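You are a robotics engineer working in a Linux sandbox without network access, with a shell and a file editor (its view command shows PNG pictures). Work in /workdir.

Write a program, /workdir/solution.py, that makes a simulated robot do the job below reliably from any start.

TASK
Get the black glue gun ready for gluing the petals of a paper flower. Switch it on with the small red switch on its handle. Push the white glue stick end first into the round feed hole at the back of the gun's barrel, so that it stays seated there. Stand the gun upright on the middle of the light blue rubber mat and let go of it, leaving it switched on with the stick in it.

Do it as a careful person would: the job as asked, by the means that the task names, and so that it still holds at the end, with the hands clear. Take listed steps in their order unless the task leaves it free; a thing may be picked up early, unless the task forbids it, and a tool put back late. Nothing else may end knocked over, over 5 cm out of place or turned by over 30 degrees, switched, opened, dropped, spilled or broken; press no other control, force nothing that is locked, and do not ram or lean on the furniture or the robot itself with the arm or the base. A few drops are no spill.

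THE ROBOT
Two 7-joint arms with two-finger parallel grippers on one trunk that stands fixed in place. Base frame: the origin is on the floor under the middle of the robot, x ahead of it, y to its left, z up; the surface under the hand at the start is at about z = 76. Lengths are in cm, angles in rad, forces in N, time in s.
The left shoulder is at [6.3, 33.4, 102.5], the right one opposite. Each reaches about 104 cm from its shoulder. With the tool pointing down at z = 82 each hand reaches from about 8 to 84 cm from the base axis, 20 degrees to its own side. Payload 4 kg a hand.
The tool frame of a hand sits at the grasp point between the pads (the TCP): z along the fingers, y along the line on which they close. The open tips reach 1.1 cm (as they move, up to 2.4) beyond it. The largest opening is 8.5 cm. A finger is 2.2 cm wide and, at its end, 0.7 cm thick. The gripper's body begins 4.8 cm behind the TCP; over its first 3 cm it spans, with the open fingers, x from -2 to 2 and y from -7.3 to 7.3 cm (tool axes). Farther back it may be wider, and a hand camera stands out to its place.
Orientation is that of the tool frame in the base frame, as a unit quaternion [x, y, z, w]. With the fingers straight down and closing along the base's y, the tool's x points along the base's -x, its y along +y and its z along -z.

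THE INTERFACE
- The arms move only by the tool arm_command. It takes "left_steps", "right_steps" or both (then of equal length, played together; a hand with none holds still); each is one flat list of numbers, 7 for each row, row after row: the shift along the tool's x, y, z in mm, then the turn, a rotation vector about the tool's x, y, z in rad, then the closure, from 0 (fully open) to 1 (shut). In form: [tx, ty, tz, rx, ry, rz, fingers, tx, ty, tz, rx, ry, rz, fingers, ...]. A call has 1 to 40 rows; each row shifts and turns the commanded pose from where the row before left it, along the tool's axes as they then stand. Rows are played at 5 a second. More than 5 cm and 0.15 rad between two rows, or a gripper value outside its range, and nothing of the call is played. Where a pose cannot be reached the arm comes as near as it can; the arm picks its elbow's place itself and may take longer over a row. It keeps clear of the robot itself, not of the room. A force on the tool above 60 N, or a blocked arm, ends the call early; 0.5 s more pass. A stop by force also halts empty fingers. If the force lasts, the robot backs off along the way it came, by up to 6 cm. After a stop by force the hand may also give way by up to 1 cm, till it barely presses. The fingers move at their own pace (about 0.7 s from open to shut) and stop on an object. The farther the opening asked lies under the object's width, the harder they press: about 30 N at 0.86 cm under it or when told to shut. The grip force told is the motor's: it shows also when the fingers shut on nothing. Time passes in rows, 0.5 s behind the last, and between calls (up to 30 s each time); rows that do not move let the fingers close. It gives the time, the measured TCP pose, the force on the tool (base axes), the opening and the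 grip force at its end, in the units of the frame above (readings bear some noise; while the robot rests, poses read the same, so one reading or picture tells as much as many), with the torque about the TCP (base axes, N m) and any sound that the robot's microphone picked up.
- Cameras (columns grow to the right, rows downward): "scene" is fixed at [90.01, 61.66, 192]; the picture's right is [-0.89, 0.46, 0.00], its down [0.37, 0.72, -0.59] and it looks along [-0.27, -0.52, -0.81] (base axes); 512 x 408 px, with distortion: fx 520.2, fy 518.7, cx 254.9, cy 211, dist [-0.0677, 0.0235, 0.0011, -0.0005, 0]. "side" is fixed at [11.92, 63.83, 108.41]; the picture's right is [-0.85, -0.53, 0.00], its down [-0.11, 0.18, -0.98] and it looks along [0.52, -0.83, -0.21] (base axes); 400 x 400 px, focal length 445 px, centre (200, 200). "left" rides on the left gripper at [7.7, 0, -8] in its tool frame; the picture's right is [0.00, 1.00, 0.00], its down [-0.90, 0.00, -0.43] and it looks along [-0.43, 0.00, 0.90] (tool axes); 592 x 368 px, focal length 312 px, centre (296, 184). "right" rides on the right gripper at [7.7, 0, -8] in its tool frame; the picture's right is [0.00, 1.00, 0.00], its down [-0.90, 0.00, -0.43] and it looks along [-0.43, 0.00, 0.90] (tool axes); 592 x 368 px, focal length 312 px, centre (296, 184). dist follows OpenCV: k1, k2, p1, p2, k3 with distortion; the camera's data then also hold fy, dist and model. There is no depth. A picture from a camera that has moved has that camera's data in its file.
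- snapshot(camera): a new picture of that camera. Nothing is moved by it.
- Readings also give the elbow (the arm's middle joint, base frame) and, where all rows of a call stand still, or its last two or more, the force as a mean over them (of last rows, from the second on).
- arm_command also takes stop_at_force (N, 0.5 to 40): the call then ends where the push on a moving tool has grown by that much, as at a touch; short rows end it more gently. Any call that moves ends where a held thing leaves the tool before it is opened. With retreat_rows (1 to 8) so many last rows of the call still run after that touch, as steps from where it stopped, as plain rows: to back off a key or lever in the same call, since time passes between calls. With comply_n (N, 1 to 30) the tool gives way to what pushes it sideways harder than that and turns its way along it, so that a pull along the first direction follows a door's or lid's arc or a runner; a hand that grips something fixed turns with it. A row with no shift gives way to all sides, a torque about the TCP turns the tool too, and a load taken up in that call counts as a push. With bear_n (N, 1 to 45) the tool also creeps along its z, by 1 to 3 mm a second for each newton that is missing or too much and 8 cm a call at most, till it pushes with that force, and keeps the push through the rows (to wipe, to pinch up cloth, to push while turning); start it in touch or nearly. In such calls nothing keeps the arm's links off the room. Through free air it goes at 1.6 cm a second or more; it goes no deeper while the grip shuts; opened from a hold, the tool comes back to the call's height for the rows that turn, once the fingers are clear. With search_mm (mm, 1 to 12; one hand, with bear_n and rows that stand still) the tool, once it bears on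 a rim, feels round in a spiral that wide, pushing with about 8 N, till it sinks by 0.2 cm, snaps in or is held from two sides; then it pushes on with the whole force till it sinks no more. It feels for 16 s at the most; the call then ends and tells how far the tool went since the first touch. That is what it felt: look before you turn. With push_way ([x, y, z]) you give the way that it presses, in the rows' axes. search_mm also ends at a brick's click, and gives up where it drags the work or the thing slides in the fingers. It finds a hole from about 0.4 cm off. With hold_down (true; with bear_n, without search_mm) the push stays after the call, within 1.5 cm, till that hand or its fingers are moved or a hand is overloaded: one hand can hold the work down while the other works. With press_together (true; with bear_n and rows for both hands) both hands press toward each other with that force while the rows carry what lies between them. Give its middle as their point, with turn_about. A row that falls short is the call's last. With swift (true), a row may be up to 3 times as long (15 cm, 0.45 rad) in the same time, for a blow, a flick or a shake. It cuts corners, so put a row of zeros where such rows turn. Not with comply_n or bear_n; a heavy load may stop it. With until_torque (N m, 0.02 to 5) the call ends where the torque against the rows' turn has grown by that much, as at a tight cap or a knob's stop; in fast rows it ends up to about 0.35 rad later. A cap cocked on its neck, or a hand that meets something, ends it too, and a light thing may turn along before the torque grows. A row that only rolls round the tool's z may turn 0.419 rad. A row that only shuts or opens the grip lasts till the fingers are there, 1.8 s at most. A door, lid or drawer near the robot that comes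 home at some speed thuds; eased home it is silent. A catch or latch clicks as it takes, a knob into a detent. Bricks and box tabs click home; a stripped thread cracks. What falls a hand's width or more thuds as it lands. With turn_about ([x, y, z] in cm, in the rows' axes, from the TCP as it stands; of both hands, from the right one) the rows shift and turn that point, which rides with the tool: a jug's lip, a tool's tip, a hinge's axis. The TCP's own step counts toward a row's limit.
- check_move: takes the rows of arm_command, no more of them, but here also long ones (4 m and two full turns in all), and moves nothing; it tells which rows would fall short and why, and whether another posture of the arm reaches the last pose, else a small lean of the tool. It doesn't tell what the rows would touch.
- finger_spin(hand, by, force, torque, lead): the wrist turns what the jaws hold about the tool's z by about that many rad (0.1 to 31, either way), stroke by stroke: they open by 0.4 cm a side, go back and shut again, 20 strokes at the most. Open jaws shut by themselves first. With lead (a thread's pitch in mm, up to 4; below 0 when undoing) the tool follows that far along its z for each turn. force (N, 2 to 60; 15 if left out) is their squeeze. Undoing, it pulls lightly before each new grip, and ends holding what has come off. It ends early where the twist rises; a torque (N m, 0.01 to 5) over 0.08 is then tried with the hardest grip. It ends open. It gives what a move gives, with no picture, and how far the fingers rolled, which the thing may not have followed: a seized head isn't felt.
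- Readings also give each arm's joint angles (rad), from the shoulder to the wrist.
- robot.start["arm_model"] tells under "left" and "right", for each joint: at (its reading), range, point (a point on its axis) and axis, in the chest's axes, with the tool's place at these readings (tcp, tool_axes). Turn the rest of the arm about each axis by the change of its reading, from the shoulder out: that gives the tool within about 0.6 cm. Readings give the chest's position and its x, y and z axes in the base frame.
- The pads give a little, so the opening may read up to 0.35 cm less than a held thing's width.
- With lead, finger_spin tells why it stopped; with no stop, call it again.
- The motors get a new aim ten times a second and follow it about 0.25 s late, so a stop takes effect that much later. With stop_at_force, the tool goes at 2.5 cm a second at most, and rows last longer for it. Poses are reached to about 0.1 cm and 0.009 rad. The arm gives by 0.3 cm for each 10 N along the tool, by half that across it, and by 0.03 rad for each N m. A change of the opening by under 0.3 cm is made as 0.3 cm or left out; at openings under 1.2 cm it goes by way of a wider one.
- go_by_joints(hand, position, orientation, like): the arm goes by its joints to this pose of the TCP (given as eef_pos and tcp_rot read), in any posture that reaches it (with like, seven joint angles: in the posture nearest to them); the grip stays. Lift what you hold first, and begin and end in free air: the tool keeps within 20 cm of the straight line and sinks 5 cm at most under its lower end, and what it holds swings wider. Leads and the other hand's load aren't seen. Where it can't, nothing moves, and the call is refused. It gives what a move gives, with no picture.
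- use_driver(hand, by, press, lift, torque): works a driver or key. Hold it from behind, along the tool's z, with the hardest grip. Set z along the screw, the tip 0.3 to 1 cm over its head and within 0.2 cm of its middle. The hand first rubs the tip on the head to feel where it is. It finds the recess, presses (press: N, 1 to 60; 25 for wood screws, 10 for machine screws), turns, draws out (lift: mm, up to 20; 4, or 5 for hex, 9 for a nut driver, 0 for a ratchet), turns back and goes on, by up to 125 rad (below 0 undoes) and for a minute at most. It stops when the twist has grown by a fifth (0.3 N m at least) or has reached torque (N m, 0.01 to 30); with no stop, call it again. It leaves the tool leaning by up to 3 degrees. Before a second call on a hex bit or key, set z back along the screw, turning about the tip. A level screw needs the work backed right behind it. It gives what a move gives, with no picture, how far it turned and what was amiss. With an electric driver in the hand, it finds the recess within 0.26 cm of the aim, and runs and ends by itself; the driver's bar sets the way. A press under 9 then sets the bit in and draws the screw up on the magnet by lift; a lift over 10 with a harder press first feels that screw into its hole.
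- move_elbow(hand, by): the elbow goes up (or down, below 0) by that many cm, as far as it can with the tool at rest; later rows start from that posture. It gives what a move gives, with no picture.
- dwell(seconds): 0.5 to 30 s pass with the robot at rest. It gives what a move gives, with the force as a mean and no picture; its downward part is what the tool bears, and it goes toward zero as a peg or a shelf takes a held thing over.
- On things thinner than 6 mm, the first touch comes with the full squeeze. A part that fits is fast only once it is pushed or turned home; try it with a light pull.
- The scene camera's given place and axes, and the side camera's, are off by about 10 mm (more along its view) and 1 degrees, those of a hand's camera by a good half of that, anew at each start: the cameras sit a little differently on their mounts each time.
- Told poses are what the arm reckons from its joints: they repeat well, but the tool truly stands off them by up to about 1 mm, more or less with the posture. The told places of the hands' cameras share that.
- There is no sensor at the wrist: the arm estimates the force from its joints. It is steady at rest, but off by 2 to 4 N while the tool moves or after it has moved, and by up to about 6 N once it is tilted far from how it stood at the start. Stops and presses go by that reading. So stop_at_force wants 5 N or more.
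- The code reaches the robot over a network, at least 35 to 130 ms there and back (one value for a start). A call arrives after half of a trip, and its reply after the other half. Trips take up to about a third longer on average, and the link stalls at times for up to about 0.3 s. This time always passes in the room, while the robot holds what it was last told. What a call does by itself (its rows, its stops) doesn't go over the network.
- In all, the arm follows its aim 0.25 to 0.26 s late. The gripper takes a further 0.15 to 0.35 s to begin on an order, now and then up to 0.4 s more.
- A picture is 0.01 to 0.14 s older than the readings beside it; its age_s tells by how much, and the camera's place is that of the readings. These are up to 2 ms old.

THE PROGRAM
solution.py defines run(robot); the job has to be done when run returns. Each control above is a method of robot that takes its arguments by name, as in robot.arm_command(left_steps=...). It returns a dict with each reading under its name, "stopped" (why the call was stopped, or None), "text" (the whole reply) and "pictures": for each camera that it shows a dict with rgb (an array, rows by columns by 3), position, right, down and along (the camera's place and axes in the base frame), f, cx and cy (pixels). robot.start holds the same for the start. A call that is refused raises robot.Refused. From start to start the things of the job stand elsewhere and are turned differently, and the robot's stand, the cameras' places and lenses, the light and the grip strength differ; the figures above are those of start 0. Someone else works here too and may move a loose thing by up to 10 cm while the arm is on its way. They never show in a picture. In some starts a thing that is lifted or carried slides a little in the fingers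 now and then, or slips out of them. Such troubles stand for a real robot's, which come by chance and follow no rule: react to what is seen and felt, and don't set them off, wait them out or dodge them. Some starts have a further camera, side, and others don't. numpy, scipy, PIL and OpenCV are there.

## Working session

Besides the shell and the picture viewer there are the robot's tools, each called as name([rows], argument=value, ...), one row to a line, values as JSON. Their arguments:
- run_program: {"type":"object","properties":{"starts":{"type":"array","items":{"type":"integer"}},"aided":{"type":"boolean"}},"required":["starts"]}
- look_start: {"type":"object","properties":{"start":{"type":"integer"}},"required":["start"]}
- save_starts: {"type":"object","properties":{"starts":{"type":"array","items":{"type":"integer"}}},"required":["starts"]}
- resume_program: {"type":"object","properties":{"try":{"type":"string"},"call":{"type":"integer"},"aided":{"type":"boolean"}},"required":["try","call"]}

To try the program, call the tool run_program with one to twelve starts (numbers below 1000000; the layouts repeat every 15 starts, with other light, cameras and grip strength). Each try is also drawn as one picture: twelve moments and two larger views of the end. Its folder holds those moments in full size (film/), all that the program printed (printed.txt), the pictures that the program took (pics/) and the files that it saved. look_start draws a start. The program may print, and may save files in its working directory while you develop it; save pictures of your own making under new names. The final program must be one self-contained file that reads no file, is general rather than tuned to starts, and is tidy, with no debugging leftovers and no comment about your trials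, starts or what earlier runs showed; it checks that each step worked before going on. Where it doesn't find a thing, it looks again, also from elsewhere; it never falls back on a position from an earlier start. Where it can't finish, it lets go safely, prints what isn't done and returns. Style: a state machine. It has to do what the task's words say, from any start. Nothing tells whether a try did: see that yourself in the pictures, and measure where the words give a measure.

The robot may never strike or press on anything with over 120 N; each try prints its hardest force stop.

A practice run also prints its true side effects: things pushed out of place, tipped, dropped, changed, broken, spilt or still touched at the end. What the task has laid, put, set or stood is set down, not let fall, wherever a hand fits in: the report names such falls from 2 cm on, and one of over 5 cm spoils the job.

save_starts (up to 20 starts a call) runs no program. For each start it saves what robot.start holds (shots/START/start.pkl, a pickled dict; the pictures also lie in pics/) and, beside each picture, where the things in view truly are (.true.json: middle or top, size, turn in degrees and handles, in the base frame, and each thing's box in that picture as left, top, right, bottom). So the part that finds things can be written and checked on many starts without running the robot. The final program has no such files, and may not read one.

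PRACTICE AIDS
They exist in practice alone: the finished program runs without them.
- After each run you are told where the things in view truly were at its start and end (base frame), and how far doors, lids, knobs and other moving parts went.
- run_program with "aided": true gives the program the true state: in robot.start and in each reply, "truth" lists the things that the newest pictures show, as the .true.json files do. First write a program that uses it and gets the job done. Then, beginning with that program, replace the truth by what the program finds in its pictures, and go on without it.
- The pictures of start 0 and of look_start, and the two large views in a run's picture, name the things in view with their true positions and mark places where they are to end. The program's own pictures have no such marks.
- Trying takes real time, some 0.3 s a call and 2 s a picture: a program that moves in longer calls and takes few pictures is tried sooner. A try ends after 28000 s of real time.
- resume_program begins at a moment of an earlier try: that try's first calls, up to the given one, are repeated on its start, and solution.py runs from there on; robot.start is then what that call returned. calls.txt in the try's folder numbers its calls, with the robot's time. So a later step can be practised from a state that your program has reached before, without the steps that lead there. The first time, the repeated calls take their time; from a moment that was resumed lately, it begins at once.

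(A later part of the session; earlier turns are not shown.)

```bash
cd /workdir; cat src/d_job.py
```

```text
# ---------------------------------------------------------------- the job

# Views (azimuth, elevation, distance, roll) that calibrate the right camera; the left mirrors them.
CALIBRATION_VIEWS = ((180, 65, 48, -10), (180, 65, 31, -10), (225, 55, 38, -25),
                     (180, 42, 42, -20), (125, 58, 35, -35), (120, 80, 36, -65))
SEARCH_AIMS = ((80, -12), (60, 0), (75, 20), (70, -32))
WORK_AIM, WORK_HEADING = np.array([54.0, 0.0, TABLE]), 90
STANDOFF, LIFT, NOSE_LIFT = 10.0, 3.5, 0.4
GUN_WIDTHS, STICK_WIDTHS = (2.5, 3.6), (0.7, 1.4)
LAMP_LIT = 185
MAT_TOLERANCE = 1.0
# Where the stick's tip is tried, across and above the measured middle of the feed hole.
PROBES = ((0, 0), (0, 0), (0.1, 0), (-0.1, 0), (0, 0.12), (0, -0.12), (0, 0),
          (0.13, 0.2), (-0.13, -0.2), (-0.13, 0.2), (0.13, -0.2))


class State(Enum):
    SURVEY = auto()
    SEARCH = auto()
    INSPECT = auto()
    STAGE = auto()
    SWITCH = auto()
    PICK = auto()
    HOLD = auto()
    FEED = auto()
    CHECK = auto()
    PLACE = auto()
    RECOVER = auto()
    DONE = auto()


class Job:
    """The state machine: each state's method does one step and returns the next state."""

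    def __init__(self, robot):
        self.robot = robot
        self.left, self.right = Arm(robot, "left"), Arm(robot, "right")
        self.visits = Counter()
        self.grid, self.room = table_grid((65, 0), 45, 1), None
        self.gun = self.stick = self.mat = None
        self.grasp_on_stick = self.stick_rest = None
        self.switched = self.loaded = self.placed = False
        self.clicked = self.fed = False

    def run(self):
        steps = {State.SURVEY: (self.survey, 3), State.SEARCH: (self.search, 8), State.INSPECT: (self.inspect, 30),
                 State.STAGE: (self.stage, 8), State.SWITCH: (self.switch, 6), State.PICK: (self.pick, 8),
                 State.HOLD: (self.hold, 8), State.FEED: (self.feed, 6), State.CHECK: (self.check, 12),
                 State.PLACE: (self.place, 8), State.RECOVER: (self.recover, 20)}
        state = State.SURVEY
        while state is not State.DONE and self.visits[state] < steps[state][1]:
            self.visits[state] += 1
            try:
                state = steps[state][0]()
            except (Setback, self.robot.Refused) as trouble:
                print(f"{state.name.lower()}: {trouble}")
                state = State.RECOVER
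        self.finish()

    def alone(self, arm):
        """The given arm, with the other one out of its way."""
        (self.left if arm is self.right else self.right).park()
        return arm

    # ------------------------------------------------------------ looking

    def survey(self):
        """Calibrate both cameras on the cloth, and map the table."""
        views = []
        for arm in (self.left, self.right):
            mirror = -arm.model.outward
            aim = np.array([60, -mirror * (24 - 6 * self.visits[State.SURVEY]), TABLE])
            own = [self.alone(arm).look(aim, mirror * azimuth, elevation, distance, mirror * roll)
                   for azimuth, elevation, distance, roll in CALIBRATION_VIEWS]
            arm.mount, arm.gain = calibrate(own, aim)
            views += own
        self.room = free_room(views, self.grid)
        self.stick, self.mat = find_stick(views, (65, 0), 36), find_mat(views, (65, 0), 45)
        return State.SEARCH

    def overview(self, aim):
        """Pictures of the table around a point, from well above it."""
        arm = self.alone(self.left if aim[1] > 10 else self.right)
        aim = np.array([aim[0], aim[1], TABLE])
        return [arm.look(aim, azimuth, 52, 46) for azimuth in (150, 180, 210)]

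    def locate(self, arm, find, last, name):
        """Find a flat thing from right above: at its last place, else near it, else anywhere."""
        aims = SEARCH_AIMS if last is None else (None, last.p, *SEARCH_AIMS)
        for aim in aims:
            guess = last if aim is None else find(self.overview(aim), aim, 30)
            for _ in range(3):
                if guess is None:
                    break
                found = find([self.alone(arm).look(guess.p, 180, 78, 30)], guess.p, 18)
                if found is not None and np.linalg.norm(found.p - guess.p) < 3:
                    return found
                guess = found
        raise Setback(f"the {name} is not in sight")

    def search(self):
        """Find the gun roughly, first near its last place."""
        aim = SEARCH_AIMS[(self.visits[State.SEARCH] - 1) % len(SEARCH_AIMS)] if self.gun is None else self.gun.p
        views = self.overview(aim)
        fits = [fit for fit in (fit_gun(views, guess) for guess in gun_guesses(views)) if fit.kinds >= 2]
        self.gun = upright(max(fits, key=lambda fit: fit.found - fit.missing).pose) if fits else None
        return State.INSPECT if fits else State.SEARCH

    def inspect(self):
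        """Measure the gun from close by, see how far the job has got, and choose the next step."""
        arm = self.alone(self.left if self.fed or self.gun.p[1] > 12 else self.right)
        aim, distance = (self.gun.at([1, 0, 5.5]), 32) if self.fed else (self.gun.at([2.5, 0, 3.5]), 30)
        azimuth = bearing(np.array([6, 12 * arm.model.outward, 0]) - aim)
        views = [arm.look(aim, azimuth + turn, 50, distance) for turn in (-38, 0, 38)]
        fits = [fit_gun(views, guess) for guess in [self.gun] + gun_guesses(views, 2)]
        fit = max(fits, key=lambda fit: fit.found - fit.missing)
        if fit.kinds < 3 or fit.found < max(5, 2 * fit.missing):
            self.gun = None if self.visits[State.SEARCH] % 2 == 0 else self.gun
            return State.SEARCH
        moved, self.gun = apart(fit.pose, self.gun), upright(fit.pose)
        if moved > 6:
            return State.INSPECT
        if self.visits[State.SWITCH] and not self.switched:
            self.switched = lamp_glow(views, fit.pose) > LAMP_LIT or (self.clicked and self.visits[State.SWITCH] > 2)
        self.fed = self.loaded = self.fed and stick_depth(views, fit.pose) > SEAT_DEPTH - 0.6
        if self.loaded:
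            return State.CHECK
        if self.stick is None:
            self.stick = self.locate(self.right, find_stick, None, "stick")
        if not self.workable(self.gun, 25, 1.0):
            return State.STAGE
        return State.PICK if self.switched else State.SWITCH

    def check(self):
        """See where the mat lies now, and whether the gun stands on its middle."""
        self.mat = self.locate(self.left, partial(find_mat, last=self.mat), self.mat, "mat")
        self.placed = np.linalg.norm((self.mat.p - self.gun.p)[:2]) < MAT_TOLERANCE
        return State.DONE if self.placed else State.PLACE

    # ------------------------------------------------------------ carrying the gun

    def approach(self, arm, grasp, gap, onward=()):
        """Bring the open hand astride the gun, after a last look that the gun is still there."""
        hand = self.gun @ grasp
        arm.grip(gap)
        arm.travel([hand.back(STANDOFF), hand, *onward])
        if not gun_is_at(arm.picture(), self.gun):
            raise Setback("the gun is no longer where it was")
        if arm.feel(hand, force=10):
            raise Setback("the hand met something on its way to the gun")

    def take_gun(self, arm, grasp, onward=()):
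        self.approach(arm, grasp, 6.5, onward)
        arm.grip(0)
        if not GUN_WIDTHS[0] < arm.gap < GUN_WIDTHS[1]:
            raise Setback("the fingers did not close on the gun")

    def let_go(self, arm):
        """Open the fingers gently and draw them back."""
        arm.lift = 0.0
        if arm.closure == 1:
            arm.grip(arm.gap + 0.8 if arm.gap > 0.5 else 3)
        arm.grip(min(arm.gap + 2.5, 6.5))
        arm.move(arm.pose.back(STANDOFF))

    def set_down(self, arm, *path):
        """Lower what the hand holds; a touch well above the table has to repeat to count."""
        if arm.feel(*path, force=5) and arm.pose.p[2] > path[-1].p[2] + 0.8:
            arm.feel(arm.pose.moved((path[-1].p[2] - arm.pose.p[2]) * UP), force=6)
        self.let_go(arm)

    def carry(self, goals, grasps):
        """Carry the gun to the cheapest goal, with whichever hand and grasp make that easiest.

        Each goal is (cost, pose). The gun is never turned in a way that winds up its cord.
        """
        best, options = np.inf, product(goals, enumerate(grasps), (self.right, self.left))
        for (price, goal), (rank, grasp), arm in sorted(options, key=lambda o: o[0][0] + 0.08 * o[1][0]):
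            if price + 0.08 * rank + 0.5 > best:
                break
            turn = wrapped(goal.heading, -120) - wrapped(self.gun.heading, -120)
            way = goal.p - self.gun.p
            path = [level(self.gun.p + t * way, self.gun.heading + t * turn, TABLE + LIFT) @ grasp
                    for t in np.linspace(0, 1, int(max(abs(turn) / 17, np.linalg.norm(way) / 5)) + 2)]
            start, rest = self.gun @ grasp, (goal @ grasp).moved(0.1 * UP)
            cost = price + 0.08 * rank + arm.plan([start.back(STANDOFF), start, *path, rest, rest.back(STANDOFF)]).cost
            if cost < best:
                best, choice = cost, (arm, grasp, path, goal, rest)
        if best == np.inf:
            raise Setback("no hand can carry the gun there")
        arm, grasp, path, goal, rest = choice
        self.take_gun(self.alone(arm), grasp, [*path, rest, rest.back(STANDOFF)])
        arm.lift, width = LIFT, arm.gap
        for pose in path:
            arm.move(pose, pace=1.2)
            self.gun, width = upright(arm.pose @ grasp.inverse()), max(width, arm.gap)
            # The gun's back is narrower than its sides, so a slide shows in the opening.
            if arm.gap < width - 0.025:
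                raise Setback("the gun has slid in the fingers")
        # The last bit goes backward, which spreads the wire stand instead of folding it.
        self.set_down(arm, rest.moved(1.3 * UP + 0.7 * goal.R[:, 0]), rest)

    def workable(self, gun, slack, margin):
        """Whether both hands can work on the gun there, with room to pick up the stick."""
        handy = abs(wrapped(gun.heading - WORK_HEADING)) < slack and (np.abs(gun.p - WORK_AIM) < [17, 20, 1]).all()
        return handy and bool(self.stick_grasps(gun, margin))

    def stage(self):
        """Stand the gun on bare cloth where both hands can work on it."""
        spots = []
        for x, y in product(range(-14, 13, 2), range(-16, 9, 2)):
            spot = level(WORK_AIM + [x, y, 0], WORK_HEADING)
            footprint = spot.at(np.linspace(-11 * FORWARD, 11 * FORWARD, 12)) - self.grid[0, 0]
            cramped = max(0, 7 - pixels_at(self.room, footprint[None, :, :2]).min())
            spots.append((np.hypot(x, 0.5 * y) + 8 * cramped, spot))
        ranked = (spot for _, spot in sorted(spots, key=lambda entry: entry[0]))
        spot = next((spot for spot in ranked if self.workable(spot, 1, 3.0)), None)
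        if spot is None:
            raise Setback("there is no room to work on the gun")
        turn = wrapped(WORK_HEADING, -120) - wrapped(self.gun.heading, -120)
        goals = [(0, spot), (3, level(spot.p, self.gun.heading + 0.55 * turn))]
        self.carry(goals, HANDLE_GRASPS[:4] + BARREL_GRASPS[:4] + HANDLE_GRASPS[4:] + BARREL_GRASPS[4:])
        return State.INSPECT

    def place(self):
        """Stand the gun on the middle of the mat, near a diagonal so that both its feet are on it."""
        goals = []
        for diagonal, askew in product((-1, 1), (0, -12, 12, -25, 25)):
            heading = wrapped(self.mat.heading + diagonal * bearing(MAT_SIZE) + askew, WORK_HEADING - 85, 180)
            price = abs(askew) / 12 + ((heading - WORK_HEADING) / 55) ** 2
            goals.append((price, level(self.mat.p, heading, TABLE + MAT_THICKNESS)))
        self.carry(goals, BARREL_GRASPS)
        return State.INSPECT

    # ------------------------------------------------------------ switching on

    def switch(self):
        """Pinch the handle over the rocker's raised end."""
        arm = self.alone(self.right)
        self.approach(arm, PINCHES[(self.visits[State.SWITCH] - 1) % len(PINCHES)], 5)
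        arm.grip(3)
        self.clicked |= "click" in arm.reply["text"]
        self.let_go(arm)
        return State.INSPECT

    # ------------------------------------------------------------ loading the stick

    def stick_grasps(self, gun, margin):
        """Hand poses on the lying stick that are in reach and clear of the gun, the best first.

        A stick that lies too far off is taken askew; it swings into line as the fingers close.
        """
        toward_gun = gun.heading + wrapped(self.stick.heading - gun.heading, -90, 180)
        for askew in ((0,), (-20, 20), (-40, 40)):
            hands = [level(self.stick.p, toward_gun + end + turn, self.stick.p[2]) @ STICK_GRASP
                     for end, turn in product((0, 180), askew)]
            ways = [(hand, hand.back(4), hand.back(8), hand.moved(6 * UP)) for hand in hands]
            ways = [way for way in ways if max(map(self.right.model.stretch, way)) < WRIST_REACH - 0.5]
            if ways:
                return [way[0] for way in ways if all(clearance(pose, gun) > margin for pose in way)]
        return []

    def measure_grasp(self, shape=STICK):
        """Measure how the stick lies in the right hand, as it may have slid; tells whether it was seen."""
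        guess = self.right.pose @ self.grasp_on_stick.inverse()
        stick, share = fit_outline([self.right.picture()], View.whiteness, shape, guess, [0.3, 3, 0.5, 100, 3, 30])
        seen = self.right.holding and share > 0.5
        if seen:
            self.grasp_on_stick = stick.inverse() @ self.right.pose
        return seen

    def pick(self):
        """Pick up the stick and bring it behind the feed hole."""
        arm = self.right
        self.stick = self.locate(arm, find_stick, self.stick, "stick")
        ready = self.gun @ fed(-7) @ STICK_GRASP
        for hand in self.stick_grasps(self.gun, 1.0):
            lifted = [hand.moved(5 * UP), arm.raised(hand, TRANSIT_HEIGHT - 3), ready]
            path = [hand.back(8), hand, *lifted, self.gun @ fed(SEAT_DEPTH) @ STICK_GRASP]
            if arm.plan(path).cost < np.inf:
                break
        else:
            return State.STAGE
        arm.grip(4)
        arm.travel(path)
        if not stick_lies_at(arm.picture(), self.stick):
            raise Setback("the stick is no longer where it was")
        if arm.feel(hand.moved(0.6 * UP), force=10):
            raise Setback("the hand met something on its way to the stick")
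        arm.feel(hand, force=8, pace=0.2)
        arm.grip(0)
        self.grasp_on_stick, self.stick_rest = STICK_GRASP, hand
        if not STICK_WIDTHS[0] < arm.gap < STICK_WIDTHS[1]:
            raise Setback("the fingers did not close on the stick")
        arm.move(*lifted, pace=2)
        if not self.measure_grasp():
            raise Setback("the stick has slid in the fingers")
        return State.HOLD

    def hold(self):
        """Steady the gun by its barrel, with the wire stand just off the table so that pushes cannot fold it."""
        self.take_gun(self.left, BARREL_GRASPS[0])
        self.left.lift = NOSE_LIFT
        self.left.move(self.left.pose.moved(NOSE_LIFT * UP), pace=0.2)
        return State.FEED

    def feeding(self, depth, aside=0.0, above=0.0):
        """The right hand's pose that puts the stick's tip at this place by the feed hole."""
        return self.gun @ fed(depth, aside, above) @ self.grasp_on_stick

    def tip(self):
        """Depth, side and height of the held stick's tip in the feed hole."""
        return (self.gun @ MOUTH).local((self.right.pose @ self.grasp_on_stick.inverse()).at(TIP))

    def find_hole(self):
        """Measure the feed hole from both sides with the hand that holds the stick."""
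        views = []
        for aside in (-4.5, 4.5):
            self.right.move(self.feeding(-1.5, aside, 4.8), pace=2)
            views.append(self.right.picture())
        self.right.move(self.feeding(-4, 0, 3), self.feeding(-4), pace=2)
        mouth, share = fit_outline(views, View.redness, RING, self.gun @ MOUTH, [0.5, 0.5, 0.5, 200, 200, 200])
        if share < 0.6:
            raise Setback("the feed hole is not in sight")
        self.gun = self.gun.moved(mouth.p - self.gun.at(MOUTH.p))

    def enter_hole(self):
        """Feel gently for the hole, a little to another side each time that the tip meets the rim."""
        for aside, above in PROBES:
            self.find_hole()
            if not self.measure_grasp():
                raise Setback("the stick has slid in the fingers")
            self.right.move(self.feeding(-2.2, aside, above), pace=0.4)
            # The arm ends each move a little off its aim, so the correction goes by the mean of several.
            errors = []
            for depth in (-1.8, -1.4, -1.0):
                self.right.move(self.along_bore(depth), pace=0.3)
                errors.append(self.tip() - [depth, aside, above])
            correction = -self.gun.R @ MOUTH.R @ np.mean(errors, axis=0)
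            self.right.feel(self.along_bore(-0.6).moved(correction), self.along_bore(1.3).moved(correction),
                            force=5, pace=0.1)
            if self.tip()[0] > 0.8:
                return
            self.withdraw()
        raise Setback("the stick did not find the feed hole")

    def along_bore(self, depth):
        """The right hand's pose, moved along the bore until the tip is so deep."""
        return self.right.pose.moved(self.gun.R @ BORE * (depth - self.tip()[0]))

    def withdraw(self):
        self.right.move(self.along_bore(-3.5), pace=0.7)

    def feed(self):
        """Push the stick home, and let go of it only once the picture shows that it is in."""
        self.enter_hole()
        for force in (6, 9, 12):
            self.right.feel(self.along_bore(SEAT_DEPTH + 0.4), force=force, pace=0.1)
            if self.measure_grasp(STICK_OUTSIDE) and self.tip()[0] > SEAT_DEPTH - 0.35:
                self.fed, self.stick_rest = True, None
                self.let_go(self.right)
                self.right.park()
                self.set_down(self.left, self.left.pose.moved(-NOSE_LIFT * UP))
                return State.INSPECT
        self.withdraw()
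        raise Setback("the stick did not go home")

    # ------------------------------------------------------------ setbacks and the end

    def recover(self):
        """Put down whatever is held, free both hands and look at the work anew."""
        if self.right.holding and self.stick_rest is not None:
            rest, self.stick_rest = self.stick_rest, None
            self.right.move(self.right.raised(self.right.pose, TRANSIT_HEIGHT), self.right.raised(rest, TRANSIT_HEIGHT),
                            rest.moved(5 * UP), pace=2)
            self.set_down(self.right, rest)
        for arm in (self.right, self.left):
            if arm.holding and arm.lift:
                self.set_down(arm, arm.pose.moved(-arm.lift * UP))
            elif arm.pose.p[2] < TABLE + 18 or arm.closure == 1:
                self.let_go(arm)
        if self.room is None:
            return State.SURVEY
        return State.SEARCH if self.gun is None else State.INSPECT

    def finish(self):
        try:
            self.recover()
            self.right.park()
            self.left.park()
        except (Setback, self.robot.Refused) as trouble:
            print(f"The hands may not be clear: {trouble}")
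        steps = {"switching the gun on": self.switched, "seating the stick": self.loaded,
                 "standing the gun on the mat": self.placed}
        undone = [name for name, done in steps.items() if not done]
        print("Not done: " + ", ".join(undone) if undone else "The glue gun is on, loaded and standing on its mat.")


def run(robot):
    Job(robot).run()
```

```bash
cd /workdir; cat src/b_vision.py; cat faults.py; cat dev.py; cat sm.py
```

```text
# ---------------------------------------------------------------- pictures

CLOTH_COLOUR = np.array([58.0, 66.0, 72.0])


class View:
    """A hand camera's picture, with the camera's place in the room."""

    def __init__(self, picture, gap, mount, gain):
        self.raw = picture["rgb"].astype(np.float32)
        self.f, self.gap = picture["f"], gap
        self.centre = np.array([picture["cx"], picture["cy"]]) - 0.5
        axes = np.column_stack([picture["right"], picture["down"], picture["along"]])
        self.told = Pose(picture["position"], Rotation.from_matrix(axes).as_matrix())
        self.eye = self.told.nudged(mount)
        self.rgb = self.raw * np.float32(gain)

    def project(self, points):
        q = self.eye.local(points)
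        return self.f * q[..., :2] / np.maximum(q[..., 2:], 1e-3) + self.centre

    def scale(self, point):
        """Pixels per cm at a point."""
        return self.f / np.linalg.norm(point - self.eye.p, axis=-1)

    def on_plane(self, pixels, point, normal=UP):
        xy = (np.asarray(pixels, float) - self.centre) / self.f
        rays = np.concatenate([xy, np.ones_like(xy[..., :1])], -1) @ self.eye.R.T
        return self.eye.p + rays * ((point - self.eye.p) @ normal / (rays @ normal))[..., None]

    def shows(self, points):
        """Which points lie in the picture and clear of the fingers."""
        x, y = np.moveaxis(np.abs(self.project(points) - self.centre), -1, 0)
        over_fingers = self.project(points)[..., 1] < self.centre[1] + 34
        return (x < self.centre[0] - 2) & (y < self.centre[1] - 2) & (over_fingers | (x < 10.5 * self.gap - 5))

    def sample(self, image, points):
        return pixels_at(image, self.project(points))

    def warm(self):
        """Mask of the red and orange pixels."""
        r, g, b = np.moveaxis(cv2.GaussianBlur(self.rgb, (0, 0), 0.6), -1, 0)
        return (r - g > np.maximum(16, 0.22 * r)) & (g - b < 0.45 * (r - b)) & (b - g < 0.2 * (r - g))

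    def whiteness(self):
        return self.rgb.min(2)

    def redness(self):
        return 2 * (self.rgb[..., 0] - self.rgb[..., 2])


def best_nudge(errors, x, stiffness, scale):
    """The shift and turn, held back by springs, with the least errors; those beyond the scale count less."""
    def misfit(x):
        e = errors(x).ravel()
        return np.r_[x * stiffness, e / (1 + (e / scale) ** 2) ** 0.25]

    return least_squares(misfit, x, x_scale=[1] * 3 + [0.1] * 3).x


def pixels_at(image, pixels):
    x, y = np.moveaxis(np.float32(pixels), -1, 0)
    return cv2.remap(image, x, y, cv2.INTER_LINEAR, borderMode=cv2.BORDER_REPLICATE)


def table_grid(centre, half, cell, height=TABLE):
    steps = np.arange(-half, half + cell / 2, cell)
    x, y = np.meshgrid(centre[0] + steps, centre[1] + steps)
    return np.stack([x, y, np.full_like(x, height)], -1)


def table_map(views, grid):
    """The views flattened onto the grid and merged; cells that none of them shows are black."""
    layers = np.ma.array([view.sample(view.rgb, grid) for view in views],
                         mask=[np.repeat(~view.shows(grid)[..., None], 3, -1) for view in views])
    return np.ma.median(layers, axis=0).filled(0).astype(np.float32)


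# ---------------------------------------------------------------- camera calibration

def cloth_pattern(view, grid, cell):
    """The cloth's fine pattern flattened onto the grid, and where the view shows it well."""
    flat = view.sample(np.log(view.raw.mean(2) + 8), grid)
    fine = cv2.GaussianBlur(flat, (0, 0), 0.12 / cell) - cv2.GaussianBlur(flat, (0, 0), 0.8 / cell)
    steep = unit(view.eye.p - grid)[..., 2] > 0.45
    return np.tanh(fine / 0.08), np.uint8(view.shows(grid) & steep)


def pattern_shifts(first, second, reach, size=16):
    """Rows of (row, column, shift in x, shift in y) at which two flattened patterns match."""
    (a, seen_a), (b, seen_b) = first, second
    shared = cv2.erode(seen_a & seen_b, np.ones((2 * size + 9,) * 2, np.uint8))
    edge, found = size + reach, []
    for i, j in product(range(edge, len(a) - edge, size), repeat=2):
        if not shared[i, j]:
            continue
        match = cv2.matchTemplate(b[i - edge:i + edge + 1, j - edge:j + edge + 1],
                                  a[i - size:i + size + 1, j - size:j + size + 1], cv2.TM_CCOEFF_NORMED)
        _, best, _, (x, y) = cv2.minMaxLoc(match)
        if best < 0.75 or min(x, y) == 0 or max(x, y) == 2 * reach:
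            continue
        w = match[y - 1:y + 2, x - 1:x + 2]
        skew = (w[2, 2] + w[0, 0] - w[0, 2] - w[2, 0]) / 4
        bend = -np.array([[w[1, 0] - 2 * w[1, 1] + w[1, 2], skew], [skew, w[0, 1] - 2 * w[1, 1] + w[2, 1]]])
        low, high = np.linalg.eigvalsh(bend)
        if low > max(0.2 * high, 0):
            peak = np.linalg.solve(bend, [(w[1, 2] - w[1, 0]) / 2, (w[2, 1] - w[0, 1]) / 2])
            found.append([i, j, x - reach + peak[0], y - reach + peak[1]])
    return np.array(found)


def calibrate(views, centre, cell=0.125):
    """How a camera really sits on its hand, found by making its views of the cloth agree.

    Returns the mount's correction and the colour gains, and applies both to the views.
    """
    def misfit(mount):
        for view in views:
            view.eye = view.told.nudged(mount)
        errors = [(b.project(a.on_plane(in_a, TABLE * UP)) - in_b).ravel() for a, b, in_a, in_b in pairs]
        return np.concatenate(errors + [mount[:3], 50 * mount[3:]])

    mount, grid, pairs = np.zeros(6), table_grid(centre, 25, cell), []
    for reach in (20, 5, 3):
        misfit(mount)
        patterns, pairs = [cloth_pattern(view, grid, cell) for view in views], []
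        for i, j in zip(*np.triu_indices(len(views), 1)):
            shifts = pattern_shifts(patterns[j], patterns[i], reach)
            if len(shifts) > 2:
                at = grid[shifts[:, 0].astype(int), shifts[:, 1].astype(int)]
                moved = at + cell * np.insert(shifts[:, 2:], 2, 0, axis=1)
                pairs.append((views[j], views[i], views[j].project(at), views[i].project(moved)))
        for scale in (5, 1.5, 0.5):
            mount = least_squares(misfit, mount, loss="cauchy", f_scale=scale, x_scale=[1] * 3 + [0.02] * 3).x
    errors = misfit(mount)
    if len(errors) < 100 or np.median(np.abs(errors)) > 1:
        raise Setback("the camera's views of the cloth do not agree")
    grid = table_grid(centre, 14, 0.5)
    cloth = np.concatenate([view.sample(view.raw, grid)[view.shows(grid)] for view in views])
    gain = CLOTH_COLOUR / np.median(cloth, axis=0)
    for view in views:
        view.rgb = view.raw * np.float32(gain)
    return mount, gain


# ---------------------------------------------------------------- finding the gun

GunFit = namedtuple("GunFit", "pose found missing kinds")
Sighting = namedtuple("Sighting", "view name point pixel share")


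def in_sight(name, points, eye):
    """Which points of a part an eye sees; both are in the gun's frame and broadcast together."""
    way = unit(eye - points)
    if name == "ring":
        facing = -way @ BORE
        return (facing > 0.25) & ((way * (points - WARM_PARTS[name].mean(0))).sum(-1) < 0.5 * facing - 0.12)
    if name == "window":
        return np.abs(way[..., 1]) > 0.35
    offset = BODY[:, :3] - points[..., None, :]
    along = np.maximum((offset * way[..., None, :]).sum(-1), 0)
    return ((offset ** 2).sum(-1) - along ** 2 > BODY[:, 3] ** 2).all(-1)


def gun_scores(view, places, turns):
    """How well each pose explains the view: warm spots at the gun's red parts, a dark body between."""
    warm = view.warm()
    distance = cv2.distanceTransform(np.uint8(~warm), cv2.DIST_L2, 3)
    eyes = np.einsum("ni,nij->nj", view.eye.p - places, turns)
    body = places[:, None] + BODY[[0, 2, 4, 6, 16, 18], :3] @ turns.transpose(0, 2, 1)
    vivid = np.float32(warm | (view.rgb.max(2) > 150))
    score = -0.5 * (view.sample(vivid, body) * view.shows(body)).sum(1)
    for name, points in WARM_PARTS.items():
        spots = places + turns @ points.mean(0)
        miss = view.sample(distance, spots[:, None])[:, 0] / view.scale(spots)
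        score += (in_sight(name, points.mean(0), eyes) & view.shows(spots)) * (np.exp(-(miss / 0.8) ** 2) - 0.4)
    return score


def gun_guesses(views, count=5):
    """The likeliest poses of a standing gun among those that put one of its parts on a warm spot."""
    turns = np.array([spin(UP, heading) for heading in range(0, 360, 6)])
    places = []
    for view, name in product(views, ("ring", "nozzle", "trigger")):
        _, _, stats, centres = cv2.connectedComponentsWithStats(np.uint8(view.warm()))
        anchor = WARM_PARTS[name].mean(0)
        spots = view.on_plane(centres[(stats[:, 4] > 3) & (stats[:, 4] < 900)], (TABLE + anchor[2]) * UP)
        places += [spot - turns @ anchor for spot in spots if 0 < view.eye.local(spot)[2] < 80]
    ranked = []
    for first in range(0, len(places), 400):
        batch = places[first:first + 400]
        at, axes = np.concatenate(batch), np.tile(turns, (len(batch), 1, 1))
        score = sum(gun_scores(view, at, axes) for view in views)
        ranked += [(score[i], Pose(at[i], axes[i])) for i in np.argsort(-score)[:300]]
    guesses = []
    for _, gun in sorted(ranked, key=lambda entry: -entry[0]):
        if len(guesses) < count and all(apart(gun, other) > 3 for other in guesses):
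            guesses.append(gun)
    return guesses


def apart(gun, other):
    return np.linalg.norm(gun.at(BODY[:, :3]) - other.at(BODY[:, :3]), axis=1).max()


def hull_centre(pixels):
    moments = cv2.moments(cv2.convexHull(np.float32(pixels)))
    if moments["m00"] < 1:
        return np.mean(pixels, axis=0), moments["m00"]
    return np.array([moments["m10"], moments["m01"]]) / moments["m00"], moments["m00"]


def sightings(view, gun, gate):
    """Each part that the view should show, with the pixel at which it is seen (None if it is not)."""
    expected = {name: points[in_sight(name, points, gun.local(view.eye.p))] for name, points in WARM_PARTS.items()}
    expected = {name: gun.at(points) for name, points in expected.items()
                if len(points) > 2 and view.shows(gun.at(points)).all()}
    if not expected:
        return []
    middle = gun.at(5 * UP)
    warm = np.argwhere(view.warm())[:, ::-1]
    warm = warm[np.linalg.norm(warm - view.project(middle), axis=1) < 20 * view.scale(middle)]
    gaps = np.array([np.linalg.norm(warm[:, None] - view.project(points), axis=-1).min(1)
                     for points in expected.values()])
    found = []
    for k, (name, points) in enumerate(expected.items()):
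        own = warm[(gaps.argmin(0) == k) & (gaps[k] < (gate + 0.3) * view.scale(points[0]))]
        centre, area = hull_centre(view.project(points))
        point = gun.local(view.on_plane(centre, points.mean(0), view.eye.R[:, 2]))
        pixel = hull_centre(own)[0] if len(own) > max(2, 0.15 * area) else None
        found.append(Sighting(view, name, point, pixel, len(points) / len(WARM_PARTS[name])))
    return found


def fit_gun(views, guess):
    """Move a standing gun until its red and orange parts lie where the views show them."""
    def errors(x):
        gun = guess.nudged(x)
        return np.reshape([(s.view.project(gun.at(s.point)) - s.pixel)
                           / np.hypot(0.5, PART_SPREAD[s.name] / s.share * s.view.scale(gun.at(s.point)))
                           for s in seen], (-1, 2))

    x = np.zeros(6)
    for gate in (1.2, 0.7, 0.4, 0.3):
        expected = [s for view in views for s in sightings(view, guess.nudged(x), gate)]
        seen = [s for s in expected if s.pixel is not None]
        x = best_nudge(errors, x, [0.1, 0.1, 5, 40, 40, 0.5], 1.5)
    good = [s for s, error in zip(seen, errors(x)) if np.linalg.norm(error) < 3]
    missing = sum(s.share > 0.5 for s in expected) - sum(s.share > 0.5 for s in good)
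    return GunFit(guess.nudged(x), len(good), missing, len({s.name for s in good}))


def upright(gun):
    return level(gun.at(5 * UP), gun.heading)


def gun_is_at(view, gun):
    """Whether the parts that the view should show are where this pose puts them."""
    seen = [s.pixel is not None and np.linalg.norm(view.project(gun.at(s.point)) - s.pixel)
            < (0.6 + PART_SPREAD[s.name]) * view.scale(gun.at(s.point)) for s in sightings(view, gun, 0.8)]
    return 2 * sum(seen) >= max(len(seen), 1)


def lamp_glow(views, gun):
    """Brightness of the lamp beside the switch, the middle one of the views that face it."""
    lamp, glows = gun.at(LAMP), []
    for view in views:
        if unit(gun.local(view.eye.p) - LAMP)[1] > 0.3 and view.shows(lamp):
            around = view.project(lamp) + np.stack(np.mgrid[-5:6, -5:6], -1)
            glows.append(np.sort(pixels_at(view.raw[..., 1], around.round()).ravel())[-4])
    return np.median(glows) if glows else 0.0


# ---------------------------------------------------------------- finding the stick and the mat

def outline(view, shape, pose):
    """Points around a convex shape's outline in a view, and their outward directions in the picture."""
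    corners = shape[cv2.convexHull(np.float32(view.project(pose.at(shape))), returnPoints=False)[:, 0]]
    points = np.concatenate([np.linspace(a, b, int(1.5 * np.linalg.norm(b - a)) + 1, endpoint=False)
                             for a, b in zip(corners, np.roll(corners, -1, 0))])
    pixels = view.project(pose.at(points))
    tangents = unit(unit(np.roll(pixels, -1, 0) - pixels) + unit(pixels - np.roll(pixels, 1, 0)))
    return points, pixels, tangents[:, ::-1] * [1, -1]


def outer_edges(image, pixels, normals, reach):
    """How far along each normal the image falls from bright to dark; NaN where it does not."""
    steps = np.arange(-reach - 1, reach + 1.01, 0.25)
    edges = []
    for profile in pixels_at(image, pixels[:, None] + steps[:, None] * normals[:, None]):
        bright = profile[:len(steps) * 3 // 4].argmax()
        dark = profile[bright:].min()
        threshold = dark + 0.4 * (profile[bright] - dark)
        i = bright + np.argmax(profile[bright:] <= threshold)
        sharp = profile[bright] - dark > 35
        edges.append(np.interp(threshold, profile[[i, i - 1]], steps[[i, i - 1]]) if sharp else np.nan)
    return np.array(edges)


def fit_outline(views, shade, shape, guess, stiffness, reaches=(10, 6, 3, 3)):
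    """Move a bright convex shape onto its edges in the views; also tells what share of them fits."""
    def errors(x):
        e = np.concatenate([((view.project(guess.nudged(x).at(points)) - pixels) * normals).sum(1)
                            for view, points, pixels, normals in edges])
        blur = np.clip(e.clip(-1, 1).sum() / total, -0.4, 0.4)
        return e - blur

    x = np.zeros(6)
    for reach in reaches:
        edges, total = [], 0
        for view in views:
            points, pixels, normals = outline(view, shape, guess.nudged(x))
            shift = outer_edges(shade(view), pixels, normals, reach)
            ok = np.isfinite(shift)
            edges.append((view, points[ok], (pixels + shift[:, None] * normals)[ok], normals[ok]))
            total += len(points)
        x = best_nudge(errors, x, stiffness, 0.7)
    return guess.nudged(x), (np.abs(errors(x)) < 1.2).sum() / total


def stick_lies_at(view, stick):
    seen, share = fit_outline([view], View.whiteness, STICK, stick, [0.2, 0.2, 50, 100, 200, 1])
    return share > 0.45 and (np.abs(stick.local(seen.p)) < [1.3, 0.7, 0.7]).all()


def stick_depth(views, gun):
    """How deep the stick sits in the feed hole, where it sags a little; minus infinity if it is not there."""
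    guess = gun @ fed(SEAT_DEPTH / 2) @ Pose(TIP, spin(ACROSS, -7)) @ Pose(SEAT_DEPTH / 2 * FORWARD - TIP)
    stick, share = fit_outline(views, View.whiteness, STICK_OUTSIDE, guess, [0.2, 1, 1, 100, 3, 3])
    return (gun @ MOUTH).local(stick.at(TIP))[0] if share > 0.4 else -np.inf


def find_stick(views, near, span):
    """The white stick lying on the table, or None."""
    cell = 0.1
    grid = table_grid(near, span, cell, TABLE + STICK_RADIUS)
    white = table_map(views, grid).min(2)
    for threshold in (150, 120, 180, 95, 210):
        for contour in cv2.findContours(np.uint8(white > threshold), cv2.RETR_LIST, cv2.CHAIN_APPROX_NONE)[0]:
            corners = grid[0, 0, :2] + cell * cv2.boxPoints(cv2.minAreaRect(contour))
            short, long = sorted([corners[1] - corners[0], corners[3] - corners[0]], key=np.linalg.norm)
            length, width = np.linalg.norm(long), np.linalg.norm(short)
            if (abs(length - STICK_LENGTH) < 1 and 0.5 < width < 1.7
                    and cv2.contourArea(contour) * cell ** 2 > 0.65 * length * width):
                return level(corners.mean(0), bearing(long), TABLE + STICK_RADIUS)
    return None


def find_mat(views, near, span, last=None):
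    """The rectangle of the mat's size along whose rim the table best turns light blue, or None.

    Where the gun hides so much that long and short sides cannot be told apart, the last sighting decides.
    """
    cell = 0.2
    grid = table_grid(near, span, cell, TABLE + MAT_THICKNESS)
    r, g, b = np.moveaxis(table_map(views, grid), -1, 0)
    blue = np.float32(np.clip((g - 85) / 50, 0, 1) * (g > 1.05 * r) * (b > 1.1 * r))
    seen = cv2.erode(np.uint8(g > 0), np.ones((3, 3), np.uint8))
    slope_y, slope_x = np.float32(np.gradient(blue)) * seen
    offsets, best, mat = table_grid((0, 0), 10, cell), 0.22, None
    for heading in range(0, 180, 2):
        outside = (np.abs((offsets @ spin(UP, heading))[..., :2]) - MAT_SIZE / 2).max(-1)
        rim = np.exp(-(outside / 0.5) ** 2) / (2 * MAT_SIZE.sum())
        out_y, out_x = np.gradient(outside)
        share = -cv2.filter2D(slope_x, -1, rim * out_x) - cv2.filter2D(slope_y, -1, rim * out_y)
        _, score, _, (j, i) = cv2.minMaxLoc(share)
        if last is not None and abs(wrapped(heading - last.heading, -90, 180)) > 45:
            score -= 0.12
        if score > best:
            best, mat = score, Pose(grid[i, j], spin(UP, heading))
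    return mat


def free_room(views, grid):
    """For each cell of a 1 cm grid, its distance from the nearest thing that is not bare cloth."""
    colour = table_map(views, grid)
    bare = (colour.max(2) < 125) & (colour.max(2) > 0) & (colour[..., 0] < 1.25 * colour[..., 2] + 5)
    return cv2.distanceTransform(np.uint8(bare), cv2.DIST_L2, 5)



# ================= fault injection (dev only) =================
_run = run
def run(robot):
    rng = np.random.default_rng(int(robot.start['pictures']['scene']['rgb'].sum()))
    todo = {k for k in FAULTS if rng.random() < FAULTS[k]}
    log('FAULTS', sorted(todo)); print('FAULTS', sorted(todo))
    def due(k):
        if k in todo: todo.discard(k); log('!!  FAULT', k); return True
    def off(p, lo=2, hi=10, turn=25):
        a = rng.uniform(0, 6.28); d = rng.uniform(lo, hi)
        return level(p.p + [d * np.cos(a), d * np.sin(a), 0], p.heading + rng.uniform(-turn, turn), p.p[2])
    def before(name, f):
        g = getattr(Job, name)
        def h(self, *a, **k): f(self); return g(self, *a, **k)
        setattr(Job, name, h)
    def gun_off(k):
        def f(self):
            if due(k): self.gun = off(self.gun, turn=15)
        return f
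    before('stage', gun_off('gun1')); before('switch', gun_off('gun2')); before('hold', gun_off('gun3'))
    def f(self):
        if due('mat'): self.mat = off(self.mat)
        elif due('gun4'): self.gun = off(self.gun, turn=15)
    before('place', f)
    loc = Job.locate
    def locate(self, arm, find, last, name):
        if last is not None and due('last_' + name): last = off(last, 8, 10, 40)
        r = loc(self, arm, find, last, name)
        return off(r) if name == 'stick' and CUR['state'] == 'pick' and due('stick') else r
    Job.locate = locate
    move = Arm.move
    def slack(arm):
        c = arm.closure; arm.grip(arm.gap + 0.5); arm.closure = c; arm.play([np.zeros(6)])
    def mv(arm, *path, **k):
        st = CUR['state']
        if arm.holding and st == 'pick' and due('drop_stick'):
            n = int(rng.integers(1, 3)); move(arm, *path[:n], **k); slack(arm); path = path[n:]
        move(arm, *path, **k)
        if arm.holding and st == 'feed' and arm.side == 'right' and rng.random() < 0.4 and due('drop_stick2'): slack(arm)
        if arm.holding and st in ('stage', 'place') and rng.random() < 0.4 and due('drop_' + st): slack(arm)
    Arm.move = mv
    _run(robot)


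# ================= development wrapper (logging only) =================
import io, pickle, sys, traceback, time
LOG = []; SHOTS = []; TRUTH = {}; CUR = {'state': '', 'calls': 0, 'job': None, 'clock': 0}
def log(*a): LOG.append(' '.join(str(x) for x in a))
def r2(v): return '[' + ' '.join('%.2f' % x for x in np.ravel(v)) + ']'
class Proxy:
    def __init__(s, r): s.r = r; s.start = r.start; s.Refused = r.Refused; s.last = r.start; s.note(r.start)
    def note(s, rep):
        for t in rep.get('truth') or []: TRUTH[t['name']] = t
    def __getattr__(s, name):
        def call(**k):
            CUR['calls'] += 1
            rep = getattr(s.r, name)(**k); s.note(rep)
            if name == 'snapshot':
                c = k['camera']; job = CUR['job']; arm = getattr(job, c, None)
                SHOTS.append(dict(cam=c, pic=rep['pictures'][c], truth=dict(TRUTH), state=CUR['state'], call=CUR['calls'], gap=arm and arm.gap, mount=arm and arm.mount, gain=arm and arm.gain, hand=arm and (arm.pose.p, arm.pose.R), gun=job.gun and (job.gun.p, job.gun.R)))
                log('   #%d snap %d %s' % (CUR['calls'], len(SHOTS) - 1, c))
            else:
                h = k.get('hand') or ('left' if 'left_steps' in k else 'right'); s.last = rep; CUR['clock'] = rep['clock']
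                extra = [l[:60] for l in rep['text'].split('\n') if not l.startswith(('clock', 'left_', 'right_', 'chest', 'left joints', 'right joints'))]
                log('   #%d %.1f %s %s' % (CUR['calls'], rep['clock'], h[0], 'JOINTS' if name != 'arm_command' else 'n%d' % (len(k[h + '_steps']) // 7)), k.get('stop_at_force', ''), r2(rep[h + '_eef_pos']), 'F', rep[h + '_ft_force'], 'gap', rep[h + '_finger_gap'], 'STOP' if rep['stopped'] else '', *extra)
                job = CUR['job']
                if CUR['state'] == 'feed' and h == 'right' and job.right.closure == 1: job.right.reply = rep; LOG[-1] += ' TIP ' + r2(job.tip())
            return rep
        return call
def true_gun():
    g = TRUTH.get('glue gun')
    return g and level(g['centre'], g['yaw'] + 90)
def perr(a, t): return '%s %s' % (r2(t.local(a.at(5 * UP)) - 5 * UP), r2(np.degrees(rotvec(t.R.T @ a.R))))
def wrap_state(name):
    f = getattr(Job, name)
    def g(self):
        CUR['state'] = name; t = time.process_time(); log('==', name, 'call', CUR['calls'], 't %.0f' % CUR['clock'])
        try: return f(self)
        except Exception as e: log('!! ', name, repr(e)[:200]); raise
        finally:
            tg = true_gun(); T = TRUTH
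            log(' = cpu %.1f' % (time.process_time() - t), 'gun', self.gun and (r2(self.gun.p[:2]), round(self.gun.heading)), 'err', tg and self.gun and perr(self.gun, tg), 'tilt', tg and T['glue gun']['tilt'], 'stand', T.get('wire stand', {}).get('now'), 'on', self.switched, 'loaded', self.loaded,
                'stick', self.stick and r2([*self.stick.p[:2], self.stick.heading]), 'mat', self.mat and r2([*self.mat.p[:2], self.mat.heading]))
    setattr(Job, name, g)
for n in 'survey search inspect stage switch pick hold feed check place recover'.split(): wrap_state(n)
def wrap_fn(name, show):
    f = globals()[name]
    def g(*a, **k):
        r = f(*a, **k); log('  .', name, show(r, *a)); return r
    globals()[name] = g
wrap_fn('fit_gun', lambda r, *a: '%s %.0f found %d missing %d kinds %d %s' % (r2(r.pose.p), r.pose.heading, r.found, r.missing, r.kinds, perr(r.pose, true_gun()) if true_gun() else ''))
wrap_fn('fit_outline', lambda r, v, sh, shape, guess, *a: '%s share %.2f shift %s turn %s at %s' % (sh.__name__, r[1], r2(guess.local(r[0].p)), r2(np.degrees(rotvec(guess.R.T @ r[0].R))), r2(r[0].p)))
wrap_fn('lamp_glow', lambda r, *a: r)
wrap_fn('calibrate', lambda r, *a: r2(r[0][:3]) + r2(np.degrees(r[0][3:])) + r2(r[1]))
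wrap_fn('gun_is_at', lambda r, v, g, k=0.6: (r, [(s.name, s.pixel is not None and round(float(np.linalg.norm(v.project(g.at(s.point)) - s.pixel) / v.scale(g.at(s.point))), 2)) for s in sightings(v, g, k + 0.2)]))
wrap_fn('find_mat', lambda r, *a: r and r2([*r.p[:2], r.heading]))
wrap_fn('find_stick', lambda r, *a: r and r2([*r.p[:2], r.heading]))
def run(robot):
    job = CUR['job'] = Job(Proxy(robot))
    try: job.run()
    except Exception: log(traceback.format_exc()); print('CRASH', traceback.format_exc()[-300:])
    finally:
        log('END t %.0f' % CUR['clock'], dict((k.name, v) for k, v in job.visits.items()))
        open('log.txt', 'w').write('\n'.join(LOG) + '\n'); pickle.dump(SHOTS, open('shots.pkl', 'wb'))
import sys,glob,re
for f in sorted(glob.glob('runs/'+sys.argv[1]+'/log.txt'),key=lambda f:int(re.search(r'start(\d+)',f).group(1))):
    L=open(f).read().split('\n'); out=[]; st=''
    for l in L:
        if l.startswith('=='): st=l.split()[1]
        if l.startswith(' = '):
            m=re.search(r'tilt (\S+) stand (\S+)',l); out.append(st[:2]+(':%s/%s'%m.groups() if st in('stage','feed','place') else ''))
        if l.startswith('!!'): out.append('!!'+l[3:70])
    print(f.split('/')[1],' '.join(out))
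    if len(sys.argv)>2:
        print('    ',' '.join(re.search(r'TIP (.*)',l).group(1)+('S' if 'STOP' in l else '') for l in L if 'TIP' in l and float(re.search(r'TIP \[(\S+)',l).group(1))>-1.35))
```

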